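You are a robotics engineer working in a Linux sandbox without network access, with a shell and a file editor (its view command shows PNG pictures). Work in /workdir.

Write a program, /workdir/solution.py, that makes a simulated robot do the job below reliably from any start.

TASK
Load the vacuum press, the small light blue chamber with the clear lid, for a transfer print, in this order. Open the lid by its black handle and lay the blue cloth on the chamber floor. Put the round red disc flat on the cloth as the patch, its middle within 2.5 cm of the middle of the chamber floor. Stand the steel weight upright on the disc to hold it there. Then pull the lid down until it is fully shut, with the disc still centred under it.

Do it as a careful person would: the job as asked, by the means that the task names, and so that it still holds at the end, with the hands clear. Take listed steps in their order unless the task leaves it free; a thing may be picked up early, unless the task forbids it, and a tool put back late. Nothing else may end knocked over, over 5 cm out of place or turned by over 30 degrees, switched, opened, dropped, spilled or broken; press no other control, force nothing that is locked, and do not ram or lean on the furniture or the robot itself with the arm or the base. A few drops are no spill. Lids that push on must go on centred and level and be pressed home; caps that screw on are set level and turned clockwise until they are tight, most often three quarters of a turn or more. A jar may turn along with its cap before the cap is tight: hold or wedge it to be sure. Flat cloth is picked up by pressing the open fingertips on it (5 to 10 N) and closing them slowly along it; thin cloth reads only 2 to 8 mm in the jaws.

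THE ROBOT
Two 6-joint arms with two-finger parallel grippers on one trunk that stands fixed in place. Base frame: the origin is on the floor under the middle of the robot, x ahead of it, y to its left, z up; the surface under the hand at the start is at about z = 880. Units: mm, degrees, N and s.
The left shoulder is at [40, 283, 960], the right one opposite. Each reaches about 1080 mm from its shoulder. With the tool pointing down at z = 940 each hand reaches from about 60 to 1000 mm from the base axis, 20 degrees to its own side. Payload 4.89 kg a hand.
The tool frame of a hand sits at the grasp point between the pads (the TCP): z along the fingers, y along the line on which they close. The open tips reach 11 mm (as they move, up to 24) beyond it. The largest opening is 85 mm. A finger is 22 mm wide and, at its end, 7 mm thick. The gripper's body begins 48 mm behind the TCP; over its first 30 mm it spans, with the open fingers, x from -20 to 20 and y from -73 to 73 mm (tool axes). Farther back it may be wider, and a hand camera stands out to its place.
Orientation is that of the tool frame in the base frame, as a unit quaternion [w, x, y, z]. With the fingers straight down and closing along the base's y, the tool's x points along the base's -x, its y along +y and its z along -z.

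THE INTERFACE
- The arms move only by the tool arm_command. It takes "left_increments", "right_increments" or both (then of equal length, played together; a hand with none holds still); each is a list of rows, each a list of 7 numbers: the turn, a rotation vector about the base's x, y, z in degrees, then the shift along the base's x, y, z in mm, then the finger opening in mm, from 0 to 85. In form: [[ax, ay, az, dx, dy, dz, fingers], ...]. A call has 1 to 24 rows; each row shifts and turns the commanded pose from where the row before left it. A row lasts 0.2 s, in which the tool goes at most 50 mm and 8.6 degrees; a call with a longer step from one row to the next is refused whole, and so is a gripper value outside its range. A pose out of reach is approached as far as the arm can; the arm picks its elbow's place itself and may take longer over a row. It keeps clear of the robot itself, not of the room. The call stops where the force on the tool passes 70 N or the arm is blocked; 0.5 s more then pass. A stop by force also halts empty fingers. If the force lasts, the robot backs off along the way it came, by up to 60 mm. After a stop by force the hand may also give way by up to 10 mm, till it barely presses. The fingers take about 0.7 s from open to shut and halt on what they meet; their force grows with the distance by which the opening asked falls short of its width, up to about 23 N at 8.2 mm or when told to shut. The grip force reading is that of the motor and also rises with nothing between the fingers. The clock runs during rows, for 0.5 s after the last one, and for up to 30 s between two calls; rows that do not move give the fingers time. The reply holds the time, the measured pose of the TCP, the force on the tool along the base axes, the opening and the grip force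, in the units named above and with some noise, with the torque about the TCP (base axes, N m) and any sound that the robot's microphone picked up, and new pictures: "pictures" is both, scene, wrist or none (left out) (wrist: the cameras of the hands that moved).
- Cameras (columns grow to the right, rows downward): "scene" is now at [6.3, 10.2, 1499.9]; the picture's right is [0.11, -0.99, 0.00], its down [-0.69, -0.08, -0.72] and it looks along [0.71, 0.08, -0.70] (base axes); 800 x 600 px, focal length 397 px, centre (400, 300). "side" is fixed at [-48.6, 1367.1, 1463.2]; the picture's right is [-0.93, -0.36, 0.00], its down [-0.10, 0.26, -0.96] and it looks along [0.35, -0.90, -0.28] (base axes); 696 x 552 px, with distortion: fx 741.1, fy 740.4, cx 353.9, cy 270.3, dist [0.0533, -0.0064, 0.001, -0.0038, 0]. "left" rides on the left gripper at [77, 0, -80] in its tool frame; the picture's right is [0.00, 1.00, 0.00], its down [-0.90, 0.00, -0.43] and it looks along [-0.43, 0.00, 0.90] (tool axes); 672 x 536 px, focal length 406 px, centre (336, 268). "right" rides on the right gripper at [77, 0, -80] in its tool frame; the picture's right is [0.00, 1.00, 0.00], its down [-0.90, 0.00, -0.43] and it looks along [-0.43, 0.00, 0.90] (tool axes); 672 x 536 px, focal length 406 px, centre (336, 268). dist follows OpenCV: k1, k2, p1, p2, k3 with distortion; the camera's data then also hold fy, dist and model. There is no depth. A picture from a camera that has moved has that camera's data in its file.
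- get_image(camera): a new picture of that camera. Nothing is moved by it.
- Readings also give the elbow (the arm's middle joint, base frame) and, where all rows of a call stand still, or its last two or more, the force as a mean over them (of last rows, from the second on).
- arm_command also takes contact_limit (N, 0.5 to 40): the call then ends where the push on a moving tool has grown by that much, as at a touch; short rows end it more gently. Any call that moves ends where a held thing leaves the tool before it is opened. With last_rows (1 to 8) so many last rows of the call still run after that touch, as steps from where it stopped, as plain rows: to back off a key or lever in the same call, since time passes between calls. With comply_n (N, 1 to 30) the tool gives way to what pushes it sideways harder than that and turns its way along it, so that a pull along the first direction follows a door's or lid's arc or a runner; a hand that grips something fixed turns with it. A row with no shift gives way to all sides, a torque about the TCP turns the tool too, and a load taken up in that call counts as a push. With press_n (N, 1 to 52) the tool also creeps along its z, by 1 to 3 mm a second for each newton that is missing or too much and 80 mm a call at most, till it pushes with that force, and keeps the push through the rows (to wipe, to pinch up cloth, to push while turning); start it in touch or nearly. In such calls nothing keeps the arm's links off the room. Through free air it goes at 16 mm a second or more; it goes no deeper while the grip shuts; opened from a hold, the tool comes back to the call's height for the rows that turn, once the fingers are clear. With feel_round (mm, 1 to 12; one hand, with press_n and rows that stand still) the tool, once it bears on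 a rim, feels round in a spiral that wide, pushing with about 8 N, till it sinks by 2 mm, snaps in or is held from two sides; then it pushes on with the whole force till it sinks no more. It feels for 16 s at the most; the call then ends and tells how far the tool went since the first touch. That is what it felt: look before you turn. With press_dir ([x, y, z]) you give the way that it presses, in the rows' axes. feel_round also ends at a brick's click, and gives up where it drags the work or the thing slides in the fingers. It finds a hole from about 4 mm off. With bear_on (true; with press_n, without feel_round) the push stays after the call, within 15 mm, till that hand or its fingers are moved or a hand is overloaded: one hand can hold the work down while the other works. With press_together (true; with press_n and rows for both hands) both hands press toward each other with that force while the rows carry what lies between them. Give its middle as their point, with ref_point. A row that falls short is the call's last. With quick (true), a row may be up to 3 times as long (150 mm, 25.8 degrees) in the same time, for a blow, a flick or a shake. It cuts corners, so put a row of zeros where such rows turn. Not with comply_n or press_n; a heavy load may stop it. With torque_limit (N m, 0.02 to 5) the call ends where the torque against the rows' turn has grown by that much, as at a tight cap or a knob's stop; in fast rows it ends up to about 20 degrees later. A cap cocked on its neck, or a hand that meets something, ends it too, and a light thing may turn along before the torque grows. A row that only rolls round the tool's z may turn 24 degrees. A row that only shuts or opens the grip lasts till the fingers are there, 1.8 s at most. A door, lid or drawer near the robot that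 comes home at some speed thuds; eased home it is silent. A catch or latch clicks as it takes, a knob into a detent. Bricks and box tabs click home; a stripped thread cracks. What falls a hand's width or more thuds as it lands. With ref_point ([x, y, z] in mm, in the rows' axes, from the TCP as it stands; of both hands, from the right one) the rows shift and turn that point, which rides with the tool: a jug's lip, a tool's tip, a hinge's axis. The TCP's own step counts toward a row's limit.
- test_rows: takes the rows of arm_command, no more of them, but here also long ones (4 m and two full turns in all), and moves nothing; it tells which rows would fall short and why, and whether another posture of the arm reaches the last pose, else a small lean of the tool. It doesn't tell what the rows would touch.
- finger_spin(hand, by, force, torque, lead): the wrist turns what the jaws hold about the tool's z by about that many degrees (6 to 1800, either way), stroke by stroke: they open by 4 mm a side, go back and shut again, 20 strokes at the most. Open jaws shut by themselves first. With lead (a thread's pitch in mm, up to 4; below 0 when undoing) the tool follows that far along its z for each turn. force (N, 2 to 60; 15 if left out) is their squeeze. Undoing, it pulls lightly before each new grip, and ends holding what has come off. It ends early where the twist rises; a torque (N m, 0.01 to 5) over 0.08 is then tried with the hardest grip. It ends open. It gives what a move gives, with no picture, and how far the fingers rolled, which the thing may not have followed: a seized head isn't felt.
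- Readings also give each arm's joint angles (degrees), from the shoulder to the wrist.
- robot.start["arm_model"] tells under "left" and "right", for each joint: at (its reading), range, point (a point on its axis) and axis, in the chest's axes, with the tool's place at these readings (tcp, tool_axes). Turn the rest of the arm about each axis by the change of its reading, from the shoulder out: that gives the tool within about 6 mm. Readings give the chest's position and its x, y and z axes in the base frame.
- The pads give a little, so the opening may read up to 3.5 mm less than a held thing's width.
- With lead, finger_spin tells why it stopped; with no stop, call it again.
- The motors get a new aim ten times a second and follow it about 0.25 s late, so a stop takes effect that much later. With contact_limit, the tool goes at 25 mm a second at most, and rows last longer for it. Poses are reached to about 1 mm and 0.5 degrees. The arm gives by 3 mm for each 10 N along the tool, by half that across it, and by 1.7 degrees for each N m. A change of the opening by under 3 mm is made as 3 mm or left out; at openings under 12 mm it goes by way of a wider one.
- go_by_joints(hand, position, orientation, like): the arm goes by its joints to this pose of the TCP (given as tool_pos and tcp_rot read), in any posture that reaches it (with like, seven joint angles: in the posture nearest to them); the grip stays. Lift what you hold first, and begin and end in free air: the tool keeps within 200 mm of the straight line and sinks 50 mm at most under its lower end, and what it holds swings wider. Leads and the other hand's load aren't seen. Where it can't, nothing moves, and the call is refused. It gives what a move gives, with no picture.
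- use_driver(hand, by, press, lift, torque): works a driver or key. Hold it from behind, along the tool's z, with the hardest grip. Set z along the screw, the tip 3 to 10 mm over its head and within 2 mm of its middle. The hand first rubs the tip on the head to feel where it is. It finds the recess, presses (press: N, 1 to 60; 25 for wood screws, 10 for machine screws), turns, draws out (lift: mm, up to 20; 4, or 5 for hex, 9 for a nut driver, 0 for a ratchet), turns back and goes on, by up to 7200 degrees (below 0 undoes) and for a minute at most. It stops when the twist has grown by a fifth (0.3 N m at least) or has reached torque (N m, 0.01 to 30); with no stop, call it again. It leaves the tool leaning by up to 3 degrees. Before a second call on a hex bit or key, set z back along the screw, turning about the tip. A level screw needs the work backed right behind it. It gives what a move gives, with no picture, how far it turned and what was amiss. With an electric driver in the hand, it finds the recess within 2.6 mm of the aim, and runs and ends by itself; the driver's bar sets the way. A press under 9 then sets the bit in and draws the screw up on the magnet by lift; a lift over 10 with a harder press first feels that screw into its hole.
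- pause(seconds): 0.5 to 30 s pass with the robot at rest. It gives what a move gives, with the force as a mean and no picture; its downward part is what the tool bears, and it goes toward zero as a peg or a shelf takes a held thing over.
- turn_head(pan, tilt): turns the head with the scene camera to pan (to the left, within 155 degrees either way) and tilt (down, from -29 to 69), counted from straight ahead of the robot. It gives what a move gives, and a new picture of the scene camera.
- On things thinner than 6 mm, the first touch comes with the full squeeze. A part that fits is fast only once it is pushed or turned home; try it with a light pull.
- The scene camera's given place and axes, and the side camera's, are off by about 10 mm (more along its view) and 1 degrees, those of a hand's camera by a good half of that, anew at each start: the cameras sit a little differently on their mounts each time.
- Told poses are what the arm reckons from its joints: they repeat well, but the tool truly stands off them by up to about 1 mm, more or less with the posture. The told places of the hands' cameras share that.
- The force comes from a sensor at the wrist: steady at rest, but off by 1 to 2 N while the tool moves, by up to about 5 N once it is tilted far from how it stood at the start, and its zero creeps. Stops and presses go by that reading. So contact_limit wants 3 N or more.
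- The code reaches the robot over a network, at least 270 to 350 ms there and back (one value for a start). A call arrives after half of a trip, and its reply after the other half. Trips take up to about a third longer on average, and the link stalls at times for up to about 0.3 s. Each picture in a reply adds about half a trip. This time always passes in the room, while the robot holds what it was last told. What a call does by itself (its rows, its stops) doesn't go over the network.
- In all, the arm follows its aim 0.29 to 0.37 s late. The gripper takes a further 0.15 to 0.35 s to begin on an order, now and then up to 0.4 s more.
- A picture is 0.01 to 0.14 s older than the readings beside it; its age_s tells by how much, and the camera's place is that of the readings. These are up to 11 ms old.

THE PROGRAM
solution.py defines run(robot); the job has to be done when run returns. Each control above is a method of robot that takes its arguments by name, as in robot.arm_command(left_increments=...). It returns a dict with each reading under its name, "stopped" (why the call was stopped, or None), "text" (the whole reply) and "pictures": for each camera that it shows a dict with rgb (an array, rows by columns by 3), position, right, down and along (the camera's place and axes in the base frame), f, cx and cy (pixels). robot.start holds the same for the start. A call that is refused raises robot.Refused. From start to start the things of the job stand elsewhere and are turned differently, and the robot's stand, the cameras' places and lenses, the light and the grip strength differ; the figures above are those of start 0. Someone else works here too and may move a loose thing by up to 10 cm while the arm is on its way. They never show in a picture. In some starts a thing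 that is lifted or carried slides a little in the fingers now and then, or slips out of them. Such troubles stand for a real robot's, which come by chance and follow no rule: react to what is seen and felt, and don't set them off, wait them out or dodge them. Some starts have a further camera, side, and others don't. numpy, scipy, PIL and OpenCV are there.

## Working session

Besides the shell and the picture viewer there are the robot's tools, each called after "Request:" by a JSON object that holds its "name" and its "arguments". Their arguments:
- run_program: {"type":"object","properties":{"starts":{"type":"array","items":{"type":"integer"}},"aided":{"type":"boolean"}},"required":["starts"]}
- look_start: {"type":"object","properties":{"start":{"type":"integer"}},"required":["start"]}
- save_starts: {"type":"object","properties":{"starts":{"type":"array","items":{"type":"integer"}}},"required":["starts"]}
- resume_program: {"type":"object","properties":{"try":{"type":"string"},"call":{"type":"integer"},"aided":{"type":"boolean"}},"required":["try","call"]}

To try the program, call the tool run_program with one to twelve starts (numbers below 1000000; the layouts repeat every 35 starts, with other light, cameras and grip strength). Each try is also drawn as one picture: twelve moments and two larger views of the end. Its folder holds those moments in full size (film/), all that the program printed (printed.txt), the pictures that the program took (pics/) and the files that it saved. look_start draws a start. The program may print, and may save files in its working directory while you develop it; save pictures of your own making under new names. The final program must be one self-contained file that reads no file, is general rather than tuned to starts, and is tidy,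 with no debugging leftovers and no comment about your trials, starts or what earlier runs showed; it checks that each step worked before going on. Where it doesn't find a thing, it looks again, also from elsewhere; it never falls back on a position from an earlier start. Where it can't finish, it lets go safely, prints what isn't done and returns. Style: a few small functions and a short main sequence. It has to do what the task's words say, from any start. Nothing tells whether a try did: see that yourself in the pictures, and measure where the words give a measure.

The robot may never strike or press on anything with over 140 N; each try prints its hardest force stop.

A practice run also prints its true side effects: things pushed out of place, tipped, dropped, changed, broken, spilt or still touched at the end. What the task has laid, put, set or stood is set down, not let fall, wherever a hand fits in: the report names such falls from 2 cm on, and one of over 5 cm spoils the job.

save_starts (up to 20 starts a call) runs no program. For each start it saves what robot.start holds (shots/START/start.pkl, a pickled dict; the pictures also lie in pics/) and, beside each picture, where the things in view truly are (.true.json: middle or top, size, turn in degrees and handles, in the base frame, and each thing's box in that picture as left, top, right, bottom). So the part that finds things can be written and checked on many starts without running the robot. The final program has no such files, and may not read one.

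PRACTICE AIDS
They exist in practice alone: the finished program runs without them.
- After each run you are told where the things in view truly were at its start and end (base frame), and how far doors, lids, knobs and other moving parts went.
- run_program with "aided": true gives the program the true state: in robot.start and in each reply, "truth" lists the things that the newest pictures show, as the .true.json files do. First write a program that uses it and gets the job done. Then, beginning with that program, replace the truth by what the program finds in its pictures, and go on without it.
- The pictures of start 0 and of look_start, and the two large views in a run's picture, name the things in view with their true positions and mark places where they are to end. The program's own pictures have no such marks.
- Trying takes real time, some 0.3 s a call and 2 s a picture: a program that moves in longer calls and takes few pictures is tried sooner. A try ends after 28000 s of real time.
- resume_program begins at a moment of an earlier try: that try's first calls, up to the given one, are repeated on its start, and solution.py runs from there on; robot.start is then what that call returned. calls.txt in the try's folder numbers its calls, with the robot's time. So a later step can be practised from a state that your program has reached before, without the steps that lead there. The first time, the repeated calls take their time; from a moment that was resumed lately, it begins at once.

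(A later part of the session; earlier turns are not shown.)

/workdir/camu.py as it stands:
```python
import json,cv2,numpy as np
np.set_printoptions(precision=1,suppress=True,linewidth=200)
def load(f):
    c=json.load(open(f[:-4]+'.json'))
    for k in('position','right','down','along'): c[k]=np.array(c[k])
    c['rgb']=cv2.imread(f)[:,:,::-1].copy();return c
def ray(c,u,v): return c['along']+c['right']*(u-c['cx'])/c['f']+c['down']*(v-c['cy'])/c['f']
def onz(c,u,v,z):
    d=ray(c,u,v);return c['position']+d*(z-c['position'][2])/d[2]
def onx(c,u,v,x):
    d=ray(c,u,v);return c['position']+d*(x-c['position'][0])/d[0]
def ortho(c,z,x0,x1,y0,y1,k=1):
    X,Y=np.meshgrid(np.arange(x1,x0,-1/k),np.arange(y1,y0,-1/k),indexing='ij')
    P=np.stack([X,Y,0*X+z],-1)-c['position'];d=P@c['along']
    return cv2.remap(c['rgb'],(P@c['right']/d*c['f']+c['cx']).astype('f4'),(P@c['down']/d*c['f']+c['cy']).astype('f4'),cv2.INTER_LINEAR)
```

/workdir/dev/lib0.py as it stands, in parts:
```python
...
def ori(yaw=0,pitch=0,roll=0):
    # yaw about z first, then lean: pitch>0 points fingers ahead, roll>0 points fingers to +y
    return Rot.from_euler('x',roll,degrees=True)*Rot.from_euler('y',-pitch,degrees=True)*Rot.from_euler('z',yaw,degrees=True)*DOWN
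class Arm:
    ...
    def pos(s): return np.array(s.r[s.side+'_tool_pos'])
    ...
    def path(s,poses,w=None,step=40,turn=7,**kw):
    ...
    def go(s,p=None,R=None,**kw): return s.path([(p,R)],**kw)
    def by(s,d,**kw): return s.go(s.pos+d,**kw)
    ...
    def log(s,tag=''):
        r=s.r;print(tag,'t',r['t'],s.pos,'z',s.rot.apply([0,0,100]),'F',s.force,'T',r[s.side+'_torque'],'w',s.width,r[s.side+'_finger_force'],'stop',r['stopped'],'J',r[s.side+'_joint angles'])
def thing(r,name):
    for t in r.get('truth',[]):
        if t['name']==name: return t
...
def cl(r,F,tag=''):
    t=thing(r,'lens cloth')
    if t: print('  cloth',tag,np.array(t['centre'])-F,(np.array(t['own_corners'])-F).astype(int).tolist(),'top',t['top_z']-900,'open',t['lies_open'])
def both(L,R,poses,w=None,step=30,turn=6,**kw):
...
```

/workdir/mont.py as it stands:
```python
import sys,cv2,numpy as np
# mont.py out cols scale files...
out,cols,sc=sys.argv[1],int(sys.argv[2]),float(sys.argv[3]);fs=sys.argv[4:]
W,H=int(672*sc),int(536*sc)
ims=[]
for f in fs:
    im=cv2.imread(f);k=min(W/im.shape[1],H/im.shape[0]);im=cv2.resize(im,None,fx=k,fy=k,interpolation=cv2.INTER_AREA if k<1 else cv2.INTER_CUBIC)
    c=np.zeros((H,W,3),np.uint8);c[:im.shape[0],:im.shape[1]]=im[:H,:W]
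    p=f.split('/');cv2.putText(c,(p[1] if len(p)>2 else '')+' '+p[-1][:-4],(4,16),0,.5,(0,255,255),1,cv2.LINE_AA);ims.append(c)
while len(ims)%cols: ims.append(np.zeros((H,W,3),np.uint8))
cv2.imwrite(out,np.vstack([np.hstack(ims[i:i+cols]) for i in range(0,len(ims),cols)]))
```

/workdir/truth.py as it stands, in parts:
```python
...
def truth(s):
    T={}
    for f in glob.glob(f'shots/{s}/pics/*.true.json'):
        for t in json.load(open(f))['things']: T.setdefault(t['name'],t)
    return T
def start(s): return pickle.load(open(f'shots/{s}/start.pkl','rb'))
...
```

View /workdir/v/a.jpg

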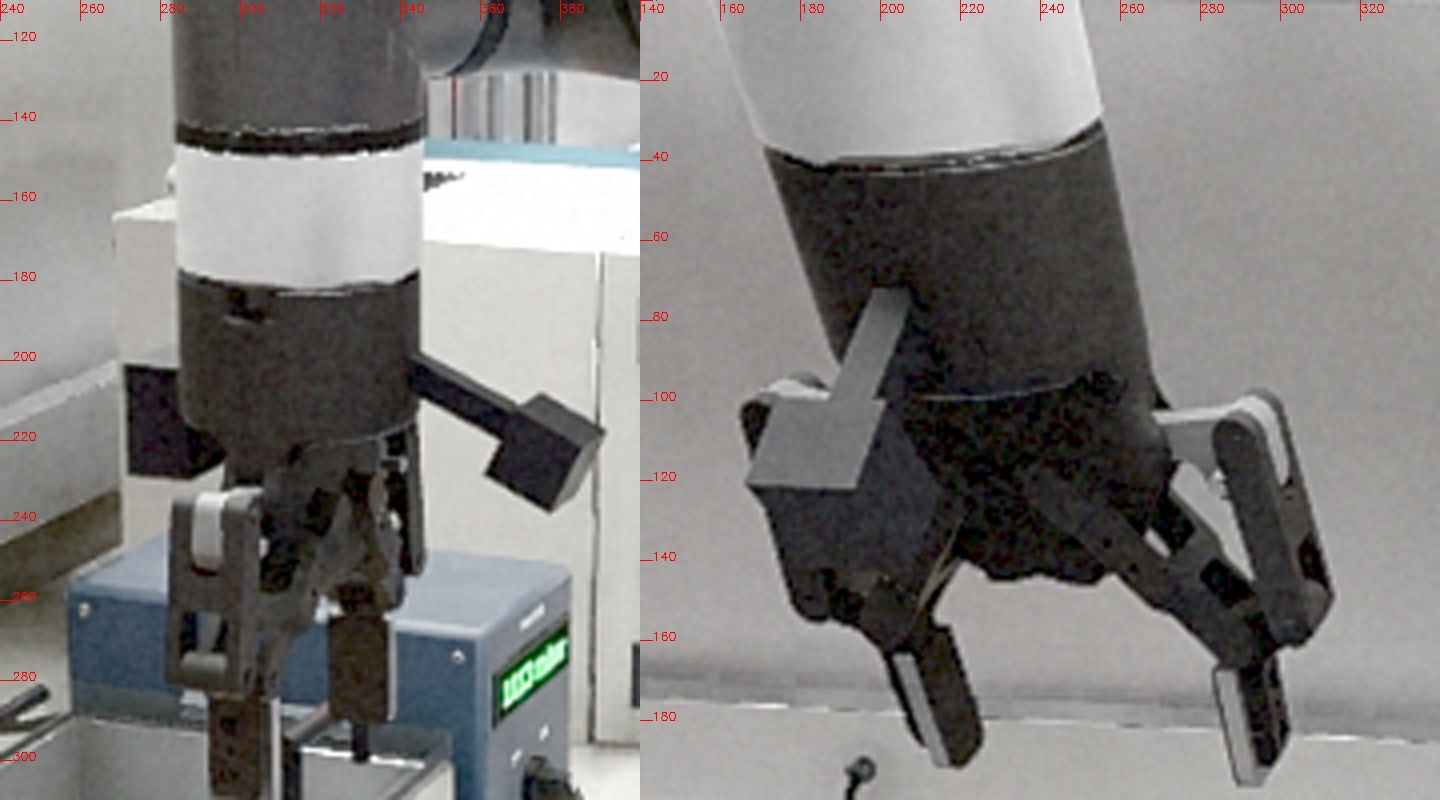

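```bash
cd /workdir; python3 -c "
from camu import *
from truth import *
rows=[]
for s,cam,z,box in ((0,'right',1040,(-160,160,-420,-80)),(4,'right',880,(-190,130,-440,-100)),(1,'left',950,(-160,160,280,620))):
    c=start(s)['pictures'][cam];F=truth(s)['vacuum chamber floor']['top']
    k=1.9;im=ortho(c,z,F[0]+box[0],F[0]+box[1],F[1]+box[2],F[1]+box[3],k)[:,:,::-1].copy()
    for t in range(-600,700,20):
        p=int((box[3]-t)*k);cv2.line(im,(p,0),(p,12),(0,0,255));cv2.putText(im,str(t),(p-14,24),0,.3,(0,0,255))
        p=int((box[1]-t)*k);cv2.line(im,(0,p),(12,p),(0,0,255));cv2.putText(im,str(t),(14,p+4),0,.35,(0,0,255))
    rows.append(im[:606,:644])
cv2.imwrite('v/b.jpg',np.hstack(rows))
"
```

```text
(no output)
```

View /workdir/v/b.jpg

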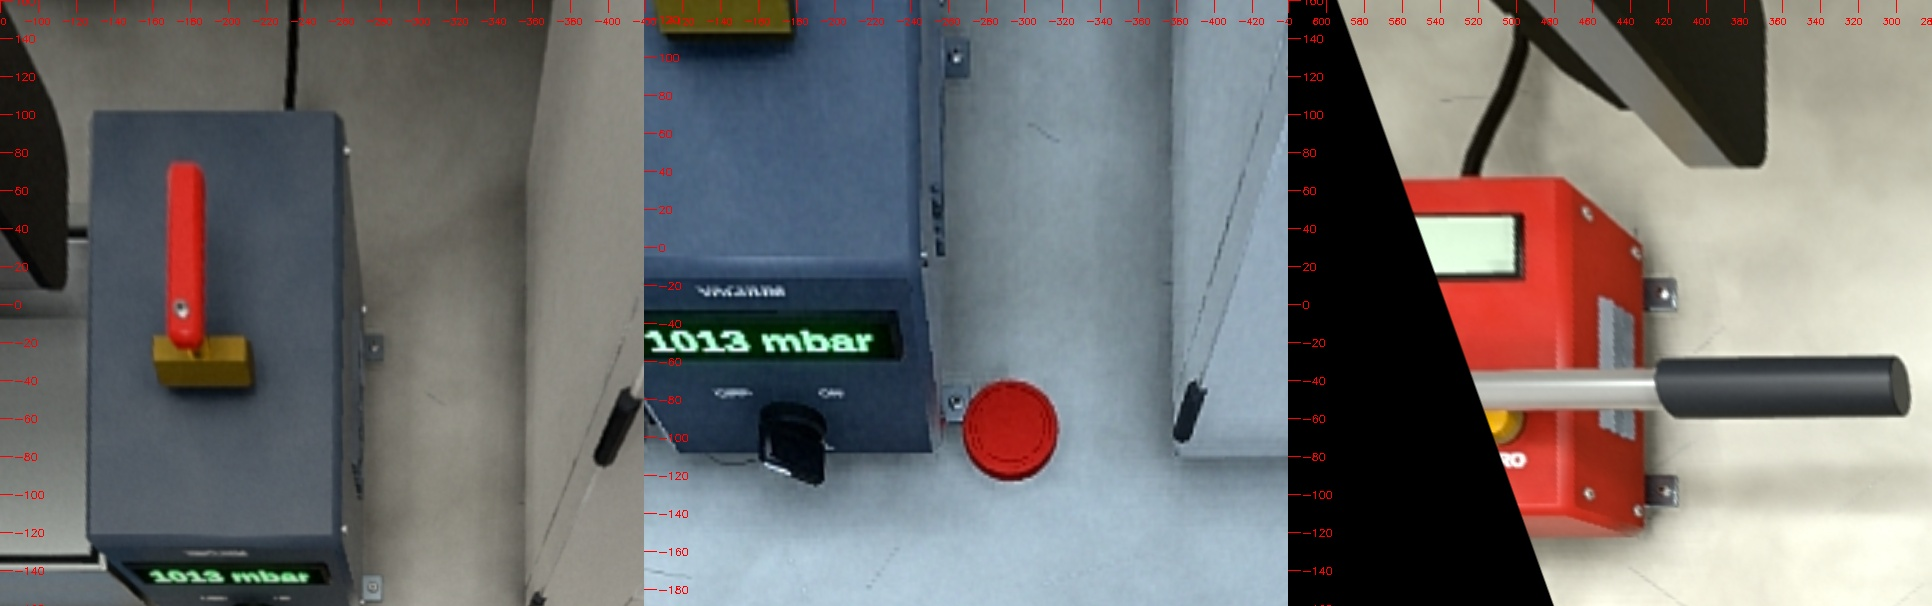

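```bash
cd /workdir; cat > dev/c4.py <<'E'
def pinch2(A,w,dy):
    A.by([0,0,-25],step=5,contact_limit=4)
    n=6
    A.rows([[0]*6+[w]]*2+[[0,0,0,0,dy/n,0,v] for v in np.linspace(w,0,n+1)[1:]]+[[0]*7]*3,press_n=7);A.w=0;A.log('pinch')
def run(robot):
    L=Arm(robot,'left');R=Arm(robot,'right')
    F=np.array(thing(robot.start,'vacuum chamber floor')['top'])
    c=np.array(thing(robot.start,'lens cloth')['corners'])
    a,b=c[0],c[1]  # near left, near right
    W=26
    pl=a+[14,-24,0];pr=b+[12,40,0]
    Q=ori(0,0,0);QL=ori(0,0,-25)
    both(L,R,[(([pl[0],pl[1],1050],Q),([pr[0],pr[1]-80,1050],Q))],w=W,step=45,turn=8)
    L.go([pl[0],pl[1],915],Q,pictures='wrist')
    pinch2(L,W,-W/2)
    L.go(L.pos+[0,0,15],QL);R.r=L.r
    R.path([([pr[0],pr[1],1000],Q),([pr[0],pr[1],915],Q)],pictures='wrist');R.log()
    pinch2(R,W,W/2);L.r=R.r
    sep=L.pos[1]-R.pos[1]-2;print(sep)
    def at(x,z,pitch,y=10):
        Y=Rot.from_euler('y',-pitch,degrees=True)
        return ((F+[x,y+sep/2,z],Y*QL),(F+[x,y-sep/2,z],Y*Q))
    both(L,R,[at(-280,70,0),at(-200,200,10)],step=25,pictures='both');L.log();R.log();cl(L.r,F)
    both(L,R,[at(-110,225,10),at(-55,215,15)],step=20,pictures='wrist');cl(L.r,F)
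    both(L,R,[at(-45,170,20)],step=12,pictures='wrist');cl(L.r,F)
    both(L,R,[at(25,95,25),at(60,72,25)],step=12,pictures='both');L.log();R.log();cl(L.r,F)
    both(L,R,[at(60,72,25)]*4,w=18,pictures='wrist');L.log();R.log();cl(L.r,F)
    both(L,R,[at(45,120,25),at(-50,220,20)],step=20);cl(L.r,F)
    R.path([(F+[-200,-250,330],None)]);L.r=R.r
    L.go(F+[-20,0,180],ori(0,0),w=85,pictures='wrist');L.log();cl(L.r,F)
E
cat dev/lib0.py dev/c4.py > solution.py
```

```text
(no output)
```

Request:
{"name": "resume_program", "arguments": {"try": "runs/006_start0", "call": 11, "aided": true}}

```text
start 0: the program ran to its end; ended at 73 s after 16 calls; force stops 0; side effects: none; picture: runs/010_start0/film.png
truly, at the start (base frame, mm): vacuum chamber lid middle [566.0, 157.0, 975.0], turned to -0.0 degrees (shut 0.0, open 100.0); lens cloth middle [337.0, 162.0, 881.0], its own corners [[444.0, 65.0, 884.0], [436.0, 263.0, 881.0], [237.0, 255.0, 881.0], [246.0, 59.0, 882.0]], 100% lying open; vacuum chamber floor top [568.0, 157.0, 900.0], turned -90.0 degrees; metal disc middle [280.0, -370.0, 884.0], turned -128.0 degrees; test weight middle [418.0, 548.0, 908.0], turned -151.0 degrees; vent valve middle [568.0, -30.0, 1072.0], turned to 0.0 degrees (shut 0.0, open 90.0); curing oven door middle [461.0, -370.0, 1032.0], turned to 0.0 degrees (shut 0.0, open 115.0); vacuum pump switch middle [437.0, -30.0, 925.0], turned to 0.0 degrees (shut 0.0, open 90.0); parts bin middle [788.0, 310.0, 1500.0], turned -90.0 degrees; parts bin middle [788.0, 110.0, 1500.0], turned -90.0 degrees
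truly, at the end (base frame, mm): vacuum chamber lid middle [663.0, 157.0, 1096.0], turned to 84.2 degrees (shut 0.0, open 100.0); lens cloth middle [615.0, 153.0, 913.0], its own corners [[597.0, 80.0, 901.0], [541.0, 236.0, 901.0], [629.0, 223.0, 902.0], [624.0, 96.0, 902.0]], 48% lying open; vacuum chamber floor top [568.0, 157.0, 900.0], turned -90.0 degrees; metal disc middle [280.0, -370.0, 884.0], turned -128.0 degrees; test weight middle [418.0, 548.0, 908.0], turned -151.0 degrees; vent valve middle [568.0, -30.0, 1072.0], turned to 0.0 degrees (shut 0.0, open 90.0); vacuum pump switch middle [437.0, -30.0, 925.0], turned to 0.0 degrees (shut 0.0, open 90.0); curing oven door middle [461.0, -370.0, 1032.0], turned to 0.0 degrees (shut 0.0, open 115.0)
truly, parts that move: vacuum chamber lid turns from 0 (shut) to 100 (open) degrees: -0 at the start, -0 to 84.2 on the way, 84.2 at the end; vent valve turns from 0 (shut) to 90 (open) degrees: 0 at the start, 0 to 0 on the way, 0 at the end; curing oven door turns from 0 (shut) to 115 (open) degrees: 0 at the start, 0 to 0 on the way, 0 at the end; vacuum pump switch turns from 0 (shut) to 90 (open) degrees: 0 at the start, 0 to 0 on the way, 0 at the end; oven temperature dial turns from 0 (shut) to 120 (open) degrees: 0 at the start, 0 to 0 on the way, 0 at the end; curing oven power switch turns from 0 (shut) to 90 (open) degrees: 0 at the start, 0 to 0 on the way, 0 at the end; torque arm turns from 0 (shut) to 25 (open) degrees: -0 at the start, -0 to -0 on the way, -0 at the end
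pinch t 41.8 [251.  218.4 905.7] z [   0.2   -0.6 -100. ] F [0.6 1.  6.2] T [0.04, -0.05, 0.01] w 2.4 5.3 stop None J [17.4, -28.6, 0.0, 146.9, 118.5, 89.7, 17.2]
 t 45.7 [257.5  99.5 915.1] z [  -0.    -0.4 -100. ] F [-0.2  1.2  0. ] T [-0.16, -0.04, 0.01] w 25.7 0.0 stop None J [55.3, 15.1, 0.0, 107.7, 122.7, 90.1, 55.4]
pinch t 50.8 [257.2 113.  905.8] z [   0.     0.4 -100. ] F [-0.7 -1.2  7.3] T [0.03, 0.0, 0.0] w 2.4 22.4 stop None J [56.0, 17.3, 0.0, 106.6, 124.0, 89.9, 56.1]
103.0
 t 53.7 [ 367.7  218.9 1099.9] z [ 15.5 -42.5 -89.2] F [ 0.5 -0.5 -0.4] T [0.01, 0.03, -0.02] w 2.4 5.0 stop None J [-7.8, -33.9, 0.0, 125.0, 97.4, 63.9, -8.5]
 t 53.7 [ 368.5  114.9 1097.7] z [ 17.3  -0.4 -98.5] F [-0.2  0.4 -0.4] T [-0.04, -0.03, -0.02] w 2.4 23.3 stop None J [50.6, 12.9, 0.0, 84.4, 103.5, 97.8, 50.2]
  cloth  [-178.   -3.  115.] [[-129, -83, 28], [-160, 84, 23], [-205, 49, 161], [-207, -61, 144]] top 187.0 open 0.19
  cloth  [-24.  -4. 134.] [[17, -99, 69], [-19, 81, 40], [-56, 48, 176], [-57, -61, 162]] top 204.0 open 0.23
  cloth  [-19.  -4.  90.] [[31, -71, 3], [-22, 80, 1], [-43, 49, 132], [-42, -59, 116]] top 161.0 open 0.18
 t 62.7 [628.  218.6 971.7] z [ 38.5 -41.8 -82.3] F [ 0.4 -0.6  0.1] T [0.02, 0.05, 0.07] w 2.4 5.0 stop None J [-4.1, 9.6, 0.0, 119.7, 152.5, 63.6, -4.1]
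 t 62.7 [628.2 115.3 972. ] z [ 42.2   0.3 -90.7] F [-0.9 -0.5 -0.2] T [0.06, -0.12, 0.03] w 2.4 22.8 stop None J [38.0, 34.7, 0.0, 78.2, 133.1, 105.0, 35.0]
  cloth  [45. -4. 24.] [[29, -77, 1], [-27, 78, 1], [65, 49, 33], [64, -68, 26]] top 64.0 open 0.47
 t 65.0 [627.7 218.7 971.6] z [ 38.6 -42.5 -81.9] F [ 0.5 -0.6  0.2] T [0.03, 0.07, 0.06] w 17.5 0.0 stop None J [-4.3, 9.6, 0.0, 119.9, 152.8, 63.0, -4.0]
 t 65.0 [628.2 115.2 972. ] z [ 42.2  -0.2 -90.7] F [-0.7  0.   0. ] T [-0.01, -0.08, 0.01] w 18.5 0.1 stop None J [38.1, 34.7, 0.0, 78.1, 132.8, 105.2, 35.6]
  cloth  [47. -4. 13.] [[29, -77, 1], [-27, 79, 1], [61, 66, 2], [56, -61, 2]] top 42.0 open 0.48
  cloth  [47. -4. 13.] [[29, -77, 1], [-27, 79, 1], [61, 66, 2], [56, -61, 2]] top 42.0 open 0.48
 t 72.6 [ 547.6  157.3 1080.6] z [   0.     0.2 -100. ] F [-0.2  0.1  0.2] T [0.0, -0.04, -0.01] w 85.2 0.0 stop None J [14.3, 6.8, 0.0, 91.9, 98.7, 90.1, 14.3]
  cloth  [47. -4. 13.] [[29, -77, 1], [-27, 79, 1], [61, 66, 2], [56, -61, 2]] top 42.0 open 0.48
```

```bash
cd /workdir; D=$(ls -d runs/* | tail -1); head -7 $D/printed.txt | cut -c1-150; python3 mont.py v/a.jpg 3 .8 $(ls $D/pics/*_right.png | tail -6 ) $(ls $D/pics/*_left.png | tail -1) $(ls $D/pics/*scene.png | tail -2)
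```

```text
pinch t 41.8 [251.  218.4 905.7] z [   0.2   -0.6 -100. ] F [0.6 1.  6.2] T [0.04, -0.05, 0.01] w 2.4 5.3 stop None J [17.4, -28.6, 0.0, 146.9, 118.5,
 t 45.7 [257.5  99.5 915.1] z [  -0.    -0.4 -100. ] F [-0.2  1.2  0. ] T [-0.16, -0.04, 0.01] w 25.7 0.0 stop None J [55.3, 15.1, 0.0, 107.7, 122.7, 
pinch t 50.8 [257.2 113.  905.8] z [   0.     0.4 -100. ] F [-0.7 -1.2  7.3] T [0.03, 0.0, 0.0] w 2.4 22.4 stop None J [56.0, 17.3, 0.0, 106.6, 124.0,
103.0
 t 53.7 [ 367.7  218.9 1099.9] z [ 15.5 -42.5 -89.2] F [ 0.5 -0.5 -0.4] T [0.01, 0.03, -0.02] w 2.4 5.0 stop None J [-7.8, -33.9, 0.0, 125.0, 97.4, 63
 t 53.7 [ 368.5  114.9 1097.7] z [ 17.3  -0.4 -98.5] F [-0.2  0.4 -0.4] T [-0.04, -0.03, -0.02] w 2.4 23.3 stop None J [50.6, 12.9, 0.0, 84.4, 103.5, 
  cloth  [-178.   -3.  115.] [[-129, -83, 28], [-160, 84, 23], [-205, 49, 161], [-207, -61, 144]] top 187.0 open 0.19
```

View /workdir/v/a.jpg

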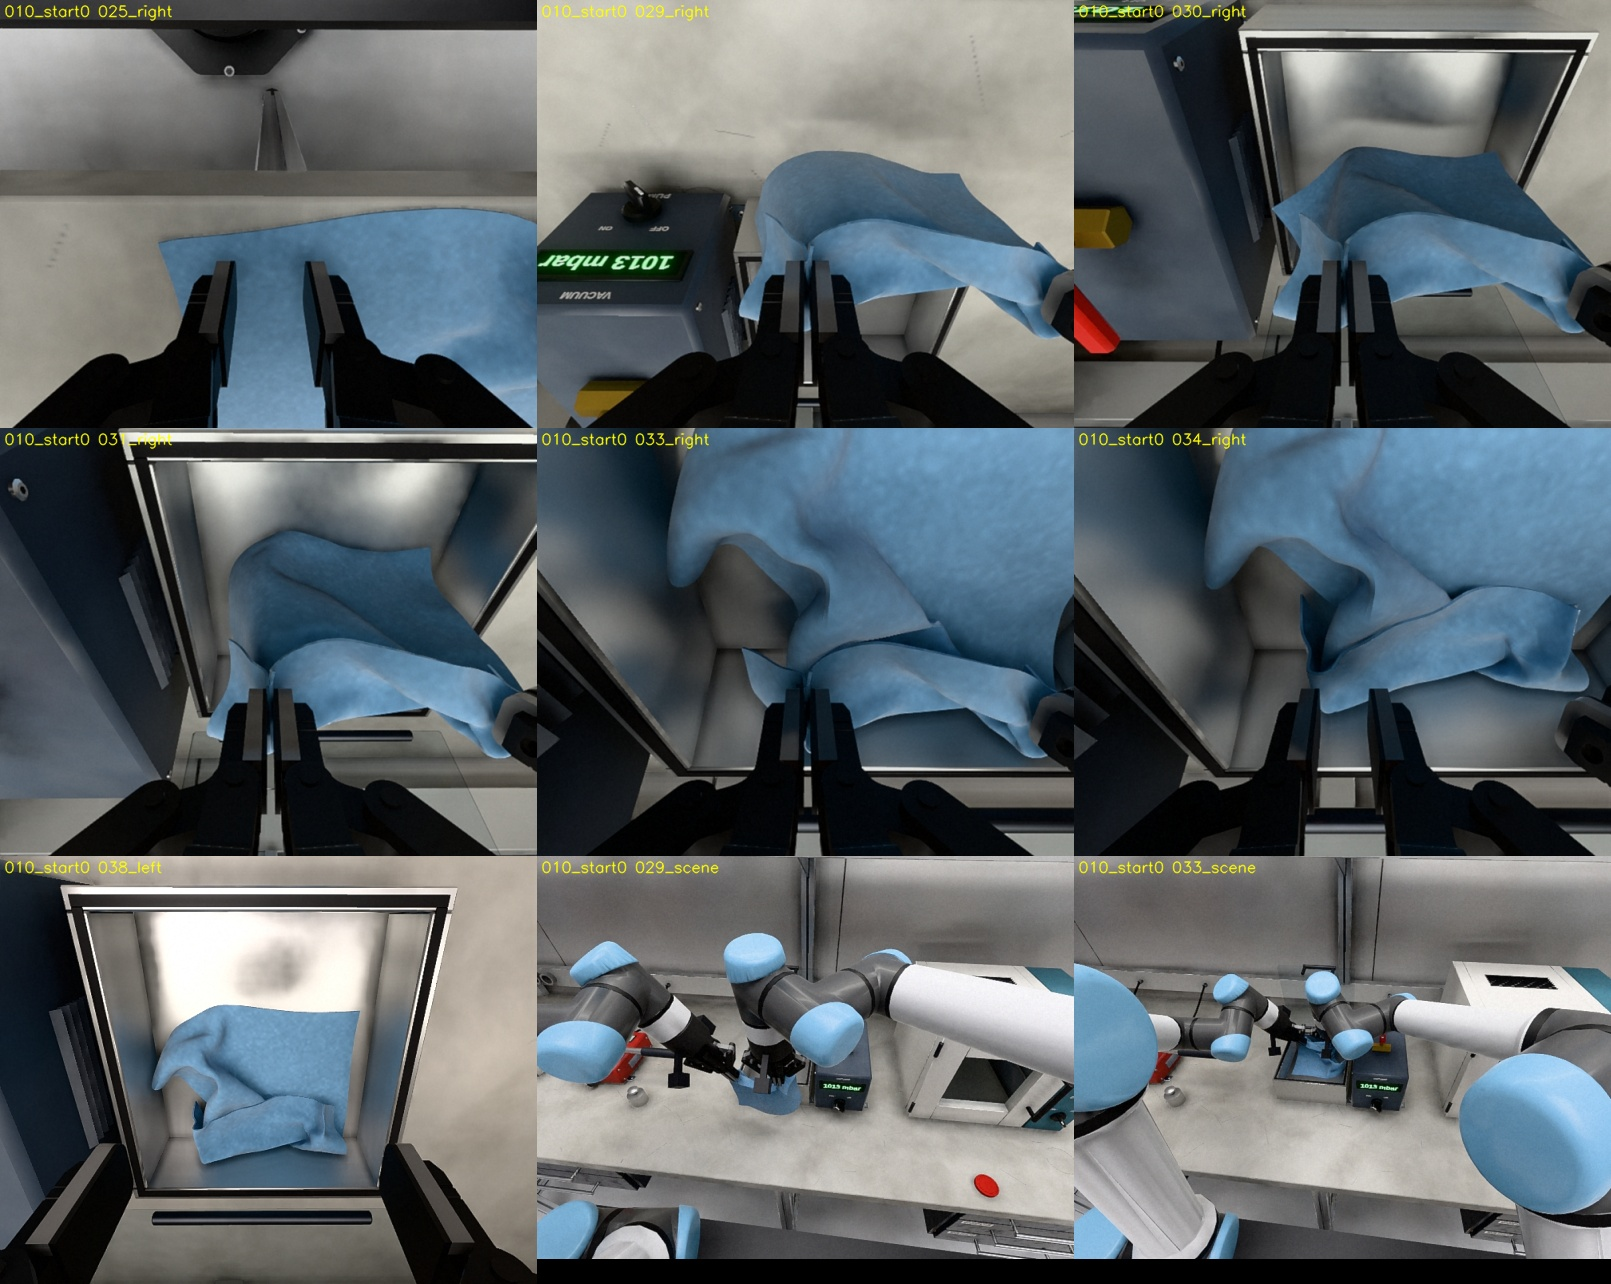

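```bash
cd /workdir; cat > dev/c5.py <<'E'
def pinch2(A,w):
    A.by([0,0,-25],step=5,contact_limit=4)
    n=5
    A.rows([[0]*6+[w]]*2+[[0,0,0,0,0,0,v] for v in np.linspace(w,0,n+1)[1:]]+[[0]*7]*3,press_n=7);A.w=0;A.log('pinch')
def run(robot):
    L=Arm(robot,'left');R=Arm(robot,'right')
    F=np.array(thing(robot.start,'vacuum chamber floor')['top'])
    c=np.array(thing(robot.start,'lens cloth')['corners'])
    a,b=c[0],c[1]  # near left, near right
    W=22
    pl=a+[21,-26,0];pr=b+[17,39,0]
    Q=ori(-90,0,0);QL=ori(-90,0,-27)
    both(L,R,[(([pl[0],pl[1],1050],Q),([pr[0],pr[1]-120,1050],Q))],w=W,step=45,turn=8)
    L.go([pl[0],pl[1],915],Q)
    pinch2(L,W)
    L.go(L.pos+[0,10,8],QL);R.r=L.r
    R.path([([pr[0],pr[1]-20,990],Q),([pr[0],pr[1],915],Q)],pictures='wrist');R.log()
    pinch2(R,W);L.r=R.r
    sep=L.pos[1]-R.pos[1]-3;print(sep)
    def at(x,z,pitch,y=-58):
        Y=Rot.from_euler('y',-pitch,degrees=True)
        return ((F+[x,y+sep,z],Y*QL),(F+[x,y,z],Y*Q))
    both(L,R,[at(-280,70,0),at(-190,195,10)],step=25,pictures='wrist');L.log();R.log();cl(L.r,F)
    both(L,R,[at(-100,180,15),at(-30,125,22)],step=15,pictures='wrist');cl(L.r,F)
    both(L,R,[at(20,97,25)],step=10,pictures='wrist');cl(L.r,F)
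    both(L,R,[at(55,84,27)],step=10,pictures='both');L.log();R.log();cl(L.r,F)
    both(L,R,[at(55,84,27)]*4,w=18,pictures='wrist');L.log();R.log();cl(L.r,F)
    both(L,R,[at(35,130,27),at(-50,220,20)],step=20);cl(L.r,F)
    R.path([(F+[-200,-250,330],None)]);L.r=R.r
    L.go(F+[-20,0,180],ori(0,0),w=85,pictures='wrist');L.log();cl(L.r,F)
E
cat dev/lib0.py dev/c5.py > solution.py
```

```text
(no output)
```

Request:
{"name": "resume_program", "arguments": {"try": "runs/006_start0", "call": 11, "aided": true}}

```text
start 0: the program ran to its end; ended at 85 s after 16 calls; force stops 0; side effects: none; picture: runs/011_start0/film.png
truly, at the start (base frame, mm): vacuum chamber lid middle [566.0, 157.0, 975.0], turned to -0.0 degrees (shut 0.0, open 100.0); lens cloth middle [337.0, 162.0, 881.0], its own corners [[444.0, 65.0, 884.0], [436.0, 263.0, 881.0], [237.0, 255.0, 881.0], [246.0, 59.0, 882.0]], 100% lying open; vacuum chamber floor top [568.0, 157.0, 900.0], turned -90.0 degrees; metal disc middle [280.0, -370.0, 884.0], turned -128.0 degrees; test weight middle [418.0, 548.0, 908.0], turned -151.0 degrees; vent valve middle [568.0, -30.0, 1072.0], turned to 0.0 degrees (shut 0.0, open 90.0); curing oven door middle [461.0, -370.0, 1032.0], turned to 0.0 degrees (shut 0.0, open 115.0); vacuum pump switch middle [437.0, -30.0, 925.0], turned to 0.0 degrees (shut 0.0, open 90.0); parts bin middle [788.0, 310.0, 1500.0], turned -90.0 degrees; parts bin middle [788.0, 110.0, 1500.0], turned -90.0 degrees
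truly, at the end (base frame, mm): vacuum chamber lid middle [663.0, 157.0, 1096.0], turned to 84.2 degrees (shut 0.0, open 100.0); lens cloth middle [594.0, 165.0, 905.0], its own corners [[500.0, 68.0, 907.0], [504.0, 246.0, 923.0], [644.0, 245.0, 919.0], [614.0, 74.0, 904.0]], 72% lying open; vacuum chamber floor top [568.0, 157.0, 900.0], turned -90.0 degrees; metal disc middle [280.0, -370.0, 884.0], turned -128.0 degrees; test weight middle [418.0, 548.0, 908.0], turned -151.0 degrees; vent valve middle [568.0, -30.0, 1072.0], turned to 0.0 degrees (shut 0.0, open 90.0); vacuum pump switch middle [437.0, -30.0, 925.0], turned to 0.0 degrees (shut 0.0, open 90.0); curing oven door middle [461.0, -370.0, 1032.0], turned to 0.0 degrees (shut 0.0, open 115.0)
truly, parts that move: vacuum chamber lid turns from 0 (shut) to 100 (open) degrees: -0 at the start, -0 to 84.2 on the way, 84.2 at the end; vent valve turns from 0 (shut) to 90 (open) degrees: 0 at the start, 0 to 0 on the way, 0 at the end; curing oven door turns from 0 (shut) to 115 (open) degrees: 0 at the start, 0 to 0 on the way, 0 at the end; vacuum pump switch turns from 0 (shut) to 90 (open) degrees: 0 at the start, 0 to 0 on the way, 0 at the end; oven temperature dial turns from 0 (shut) to 120 (open) degrees: 0 at the start, 0 to 0 on the way, 0 at the end; curing oven power switch turns from 0 (shut) to 90 (open) degrees: 0 at the start, 0 to 0 on the way, 0 at the end; torque arm turns from 0 (shut) to 25 (open) degrees: -0 at the start, -0 to -0 on the way, -0 at the end; torque checker zero button slides from 0 (shut) to 4 (open) mm: -0 at the start, -0 to -0 on the way, -0 at the end
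pinch t 46.5 [258.9 228.6 905.6] z [  -0.6    0.3 -100. ] F [-1.2  0.9  7.2] T [-0.01, -0.03, 0.0] w 4.1 3.1 stop None J [15.0, -28.4, 0.0, 146.7, 117.9, 90.1, -75.2]
 t 50.9 [263.3  98.6 915.4] z [  -0.1   -0.1 -100. ] F [-0.2  0.2  0.7] T [-0.02, -0.05, -0.01] w 21.6 0.1 stop None J [54.7, 15.2, 0.0, 107.6, 122.6, 90.0, 144.8]
pinch t 61.5 [263.4  98.8 905.4] z [  -0.3    0.  -100. ] F [-0.9 -1.4  7.2] T [-0.04, 0.06, 0.02] w 3.1 5.0 stop None J [54.6, 16.0, 0.0, 108.3, 124.2, 89.9, 144.7]
137.39999999999998
 t 64.5 [ 378.6  237.  1095.2] z [ 15.2 -45.5 -87.7] F [ 0.8  0.  -0.4] T [-0.05, 0.1, -0.04] w 1.9 22.8 stop None J [-12.9, -33.3, 0.0, 125.2, 95.0, 61.5, -104.6]
 t 64.5 [ 378.    98.4 1092.9] z [ 17.6  -0.1 -98.4] F [0.3 0.3 0. ] T [-0.06, 0.04, -0.02] w 2.4 3.3 stop None J [48.8, 11.5, 0.0, 86.8, 104.9, 97.6, 138.3]
  cloth  [-181.    9.  106.] [[-177, -81, 3], [-157, 92, 14], [-191, 92, 160], [-194, -85, 154]] top 188.0 open 0.14
  cloth  [-71.   7.  70.] [[-115, -93, 8], [-112, 103, 8], [-24, 91, 91], [-32, -84, 90]] top 118.0 open 0.51
  cloth  [-8.  6. 32.] [[-81, -89, 16], [-97, 85, 15], [22, 89, 66], [25, -84, 58]] top 89.0 open 0.57
 t 73.0 [623.5 236.2 984.3] z [ 40.8 -45.4 -79.2] F [ 0.4 -0.6  0. ] T [-0.01, 0.08, 0.05] w 1.9 22.8 stop None J [-7.5, 7.3, 0.0, 121.4, 152.2, 59.7, -97.6]
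 t 73.0 [622.8  99.1 984.4] z [ 45.7   0.  -89. ] F [-1.1  0.3  0.1] T [-0.05, -0.13, 0.01] w 2.4 3.3 stop None J [37.7, 31.9, 0.0, 82.1, 136.1, 106.3, 124.5]
  cloth  [19.  8. 26.] [[-67, -89, 7], [-69, 90, 19], [61, 88, 52], [60, -84, 46]] top 77.0 open 0.62
 t 75.2 [622.6 236.  983.2] z [ 40.5 -45.4 -79.4] F [ 0.5 -0.2  0. ] T [-0.05, 0.05, 0.04] w 18.0 0.1 stop None J [-7.5, 7.3, 0.0, 121.6, 152.3, 59.7, -97.6]
 t 75.2 [622.7  99.3 983.6] z [ 45.9   0.  -88.8] F [-0.5  0.1  0.7] T [-0.03, -0.02, 0.02] w 18.5 0.1 stop None J [37.7, 31.9, 0.0, 82.1, 136.2, 106.3, 124.5]
  cloth  [26.  8.  5.] [[-68, -89, 7], [-64, 89, 23], [76, 88, 19], [46, -83, 4]] top 31.0 open 0.72
  cloth  [26.  8.  5.] [[-68, -89, 7], [-64, 89, 23], [76, 88, 19], [46, -83, 4]] top 31.0 open 0.72
 t 84.8 [ 548.7  157.1 1079.7] z [  -0.6   -0.2 -100. ] F [-0.6  0.   0.1] T [0.01, -0.1, 0.01] w 85.2 0.0 stop None J [14.2, 7.0, 0.0, 91.8, 98.6, 89.8, 14.1]
  cloth  [26.  8.  5.] [[-68, -89, 7], [-64, 89, 23], [76, 88, 19], [46, -83, 4]] top 31.0 open 0.72
```

```bash
cd /workdir; D=$(ls -d runs/* | tail -1); python3 mont.py v/a.jpg 3 .7 $(ls $D/pics/*_right.png | tail -5 ) $(ls $D/pics/*_left.png | tail -1)
```

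```text
(no output)
```

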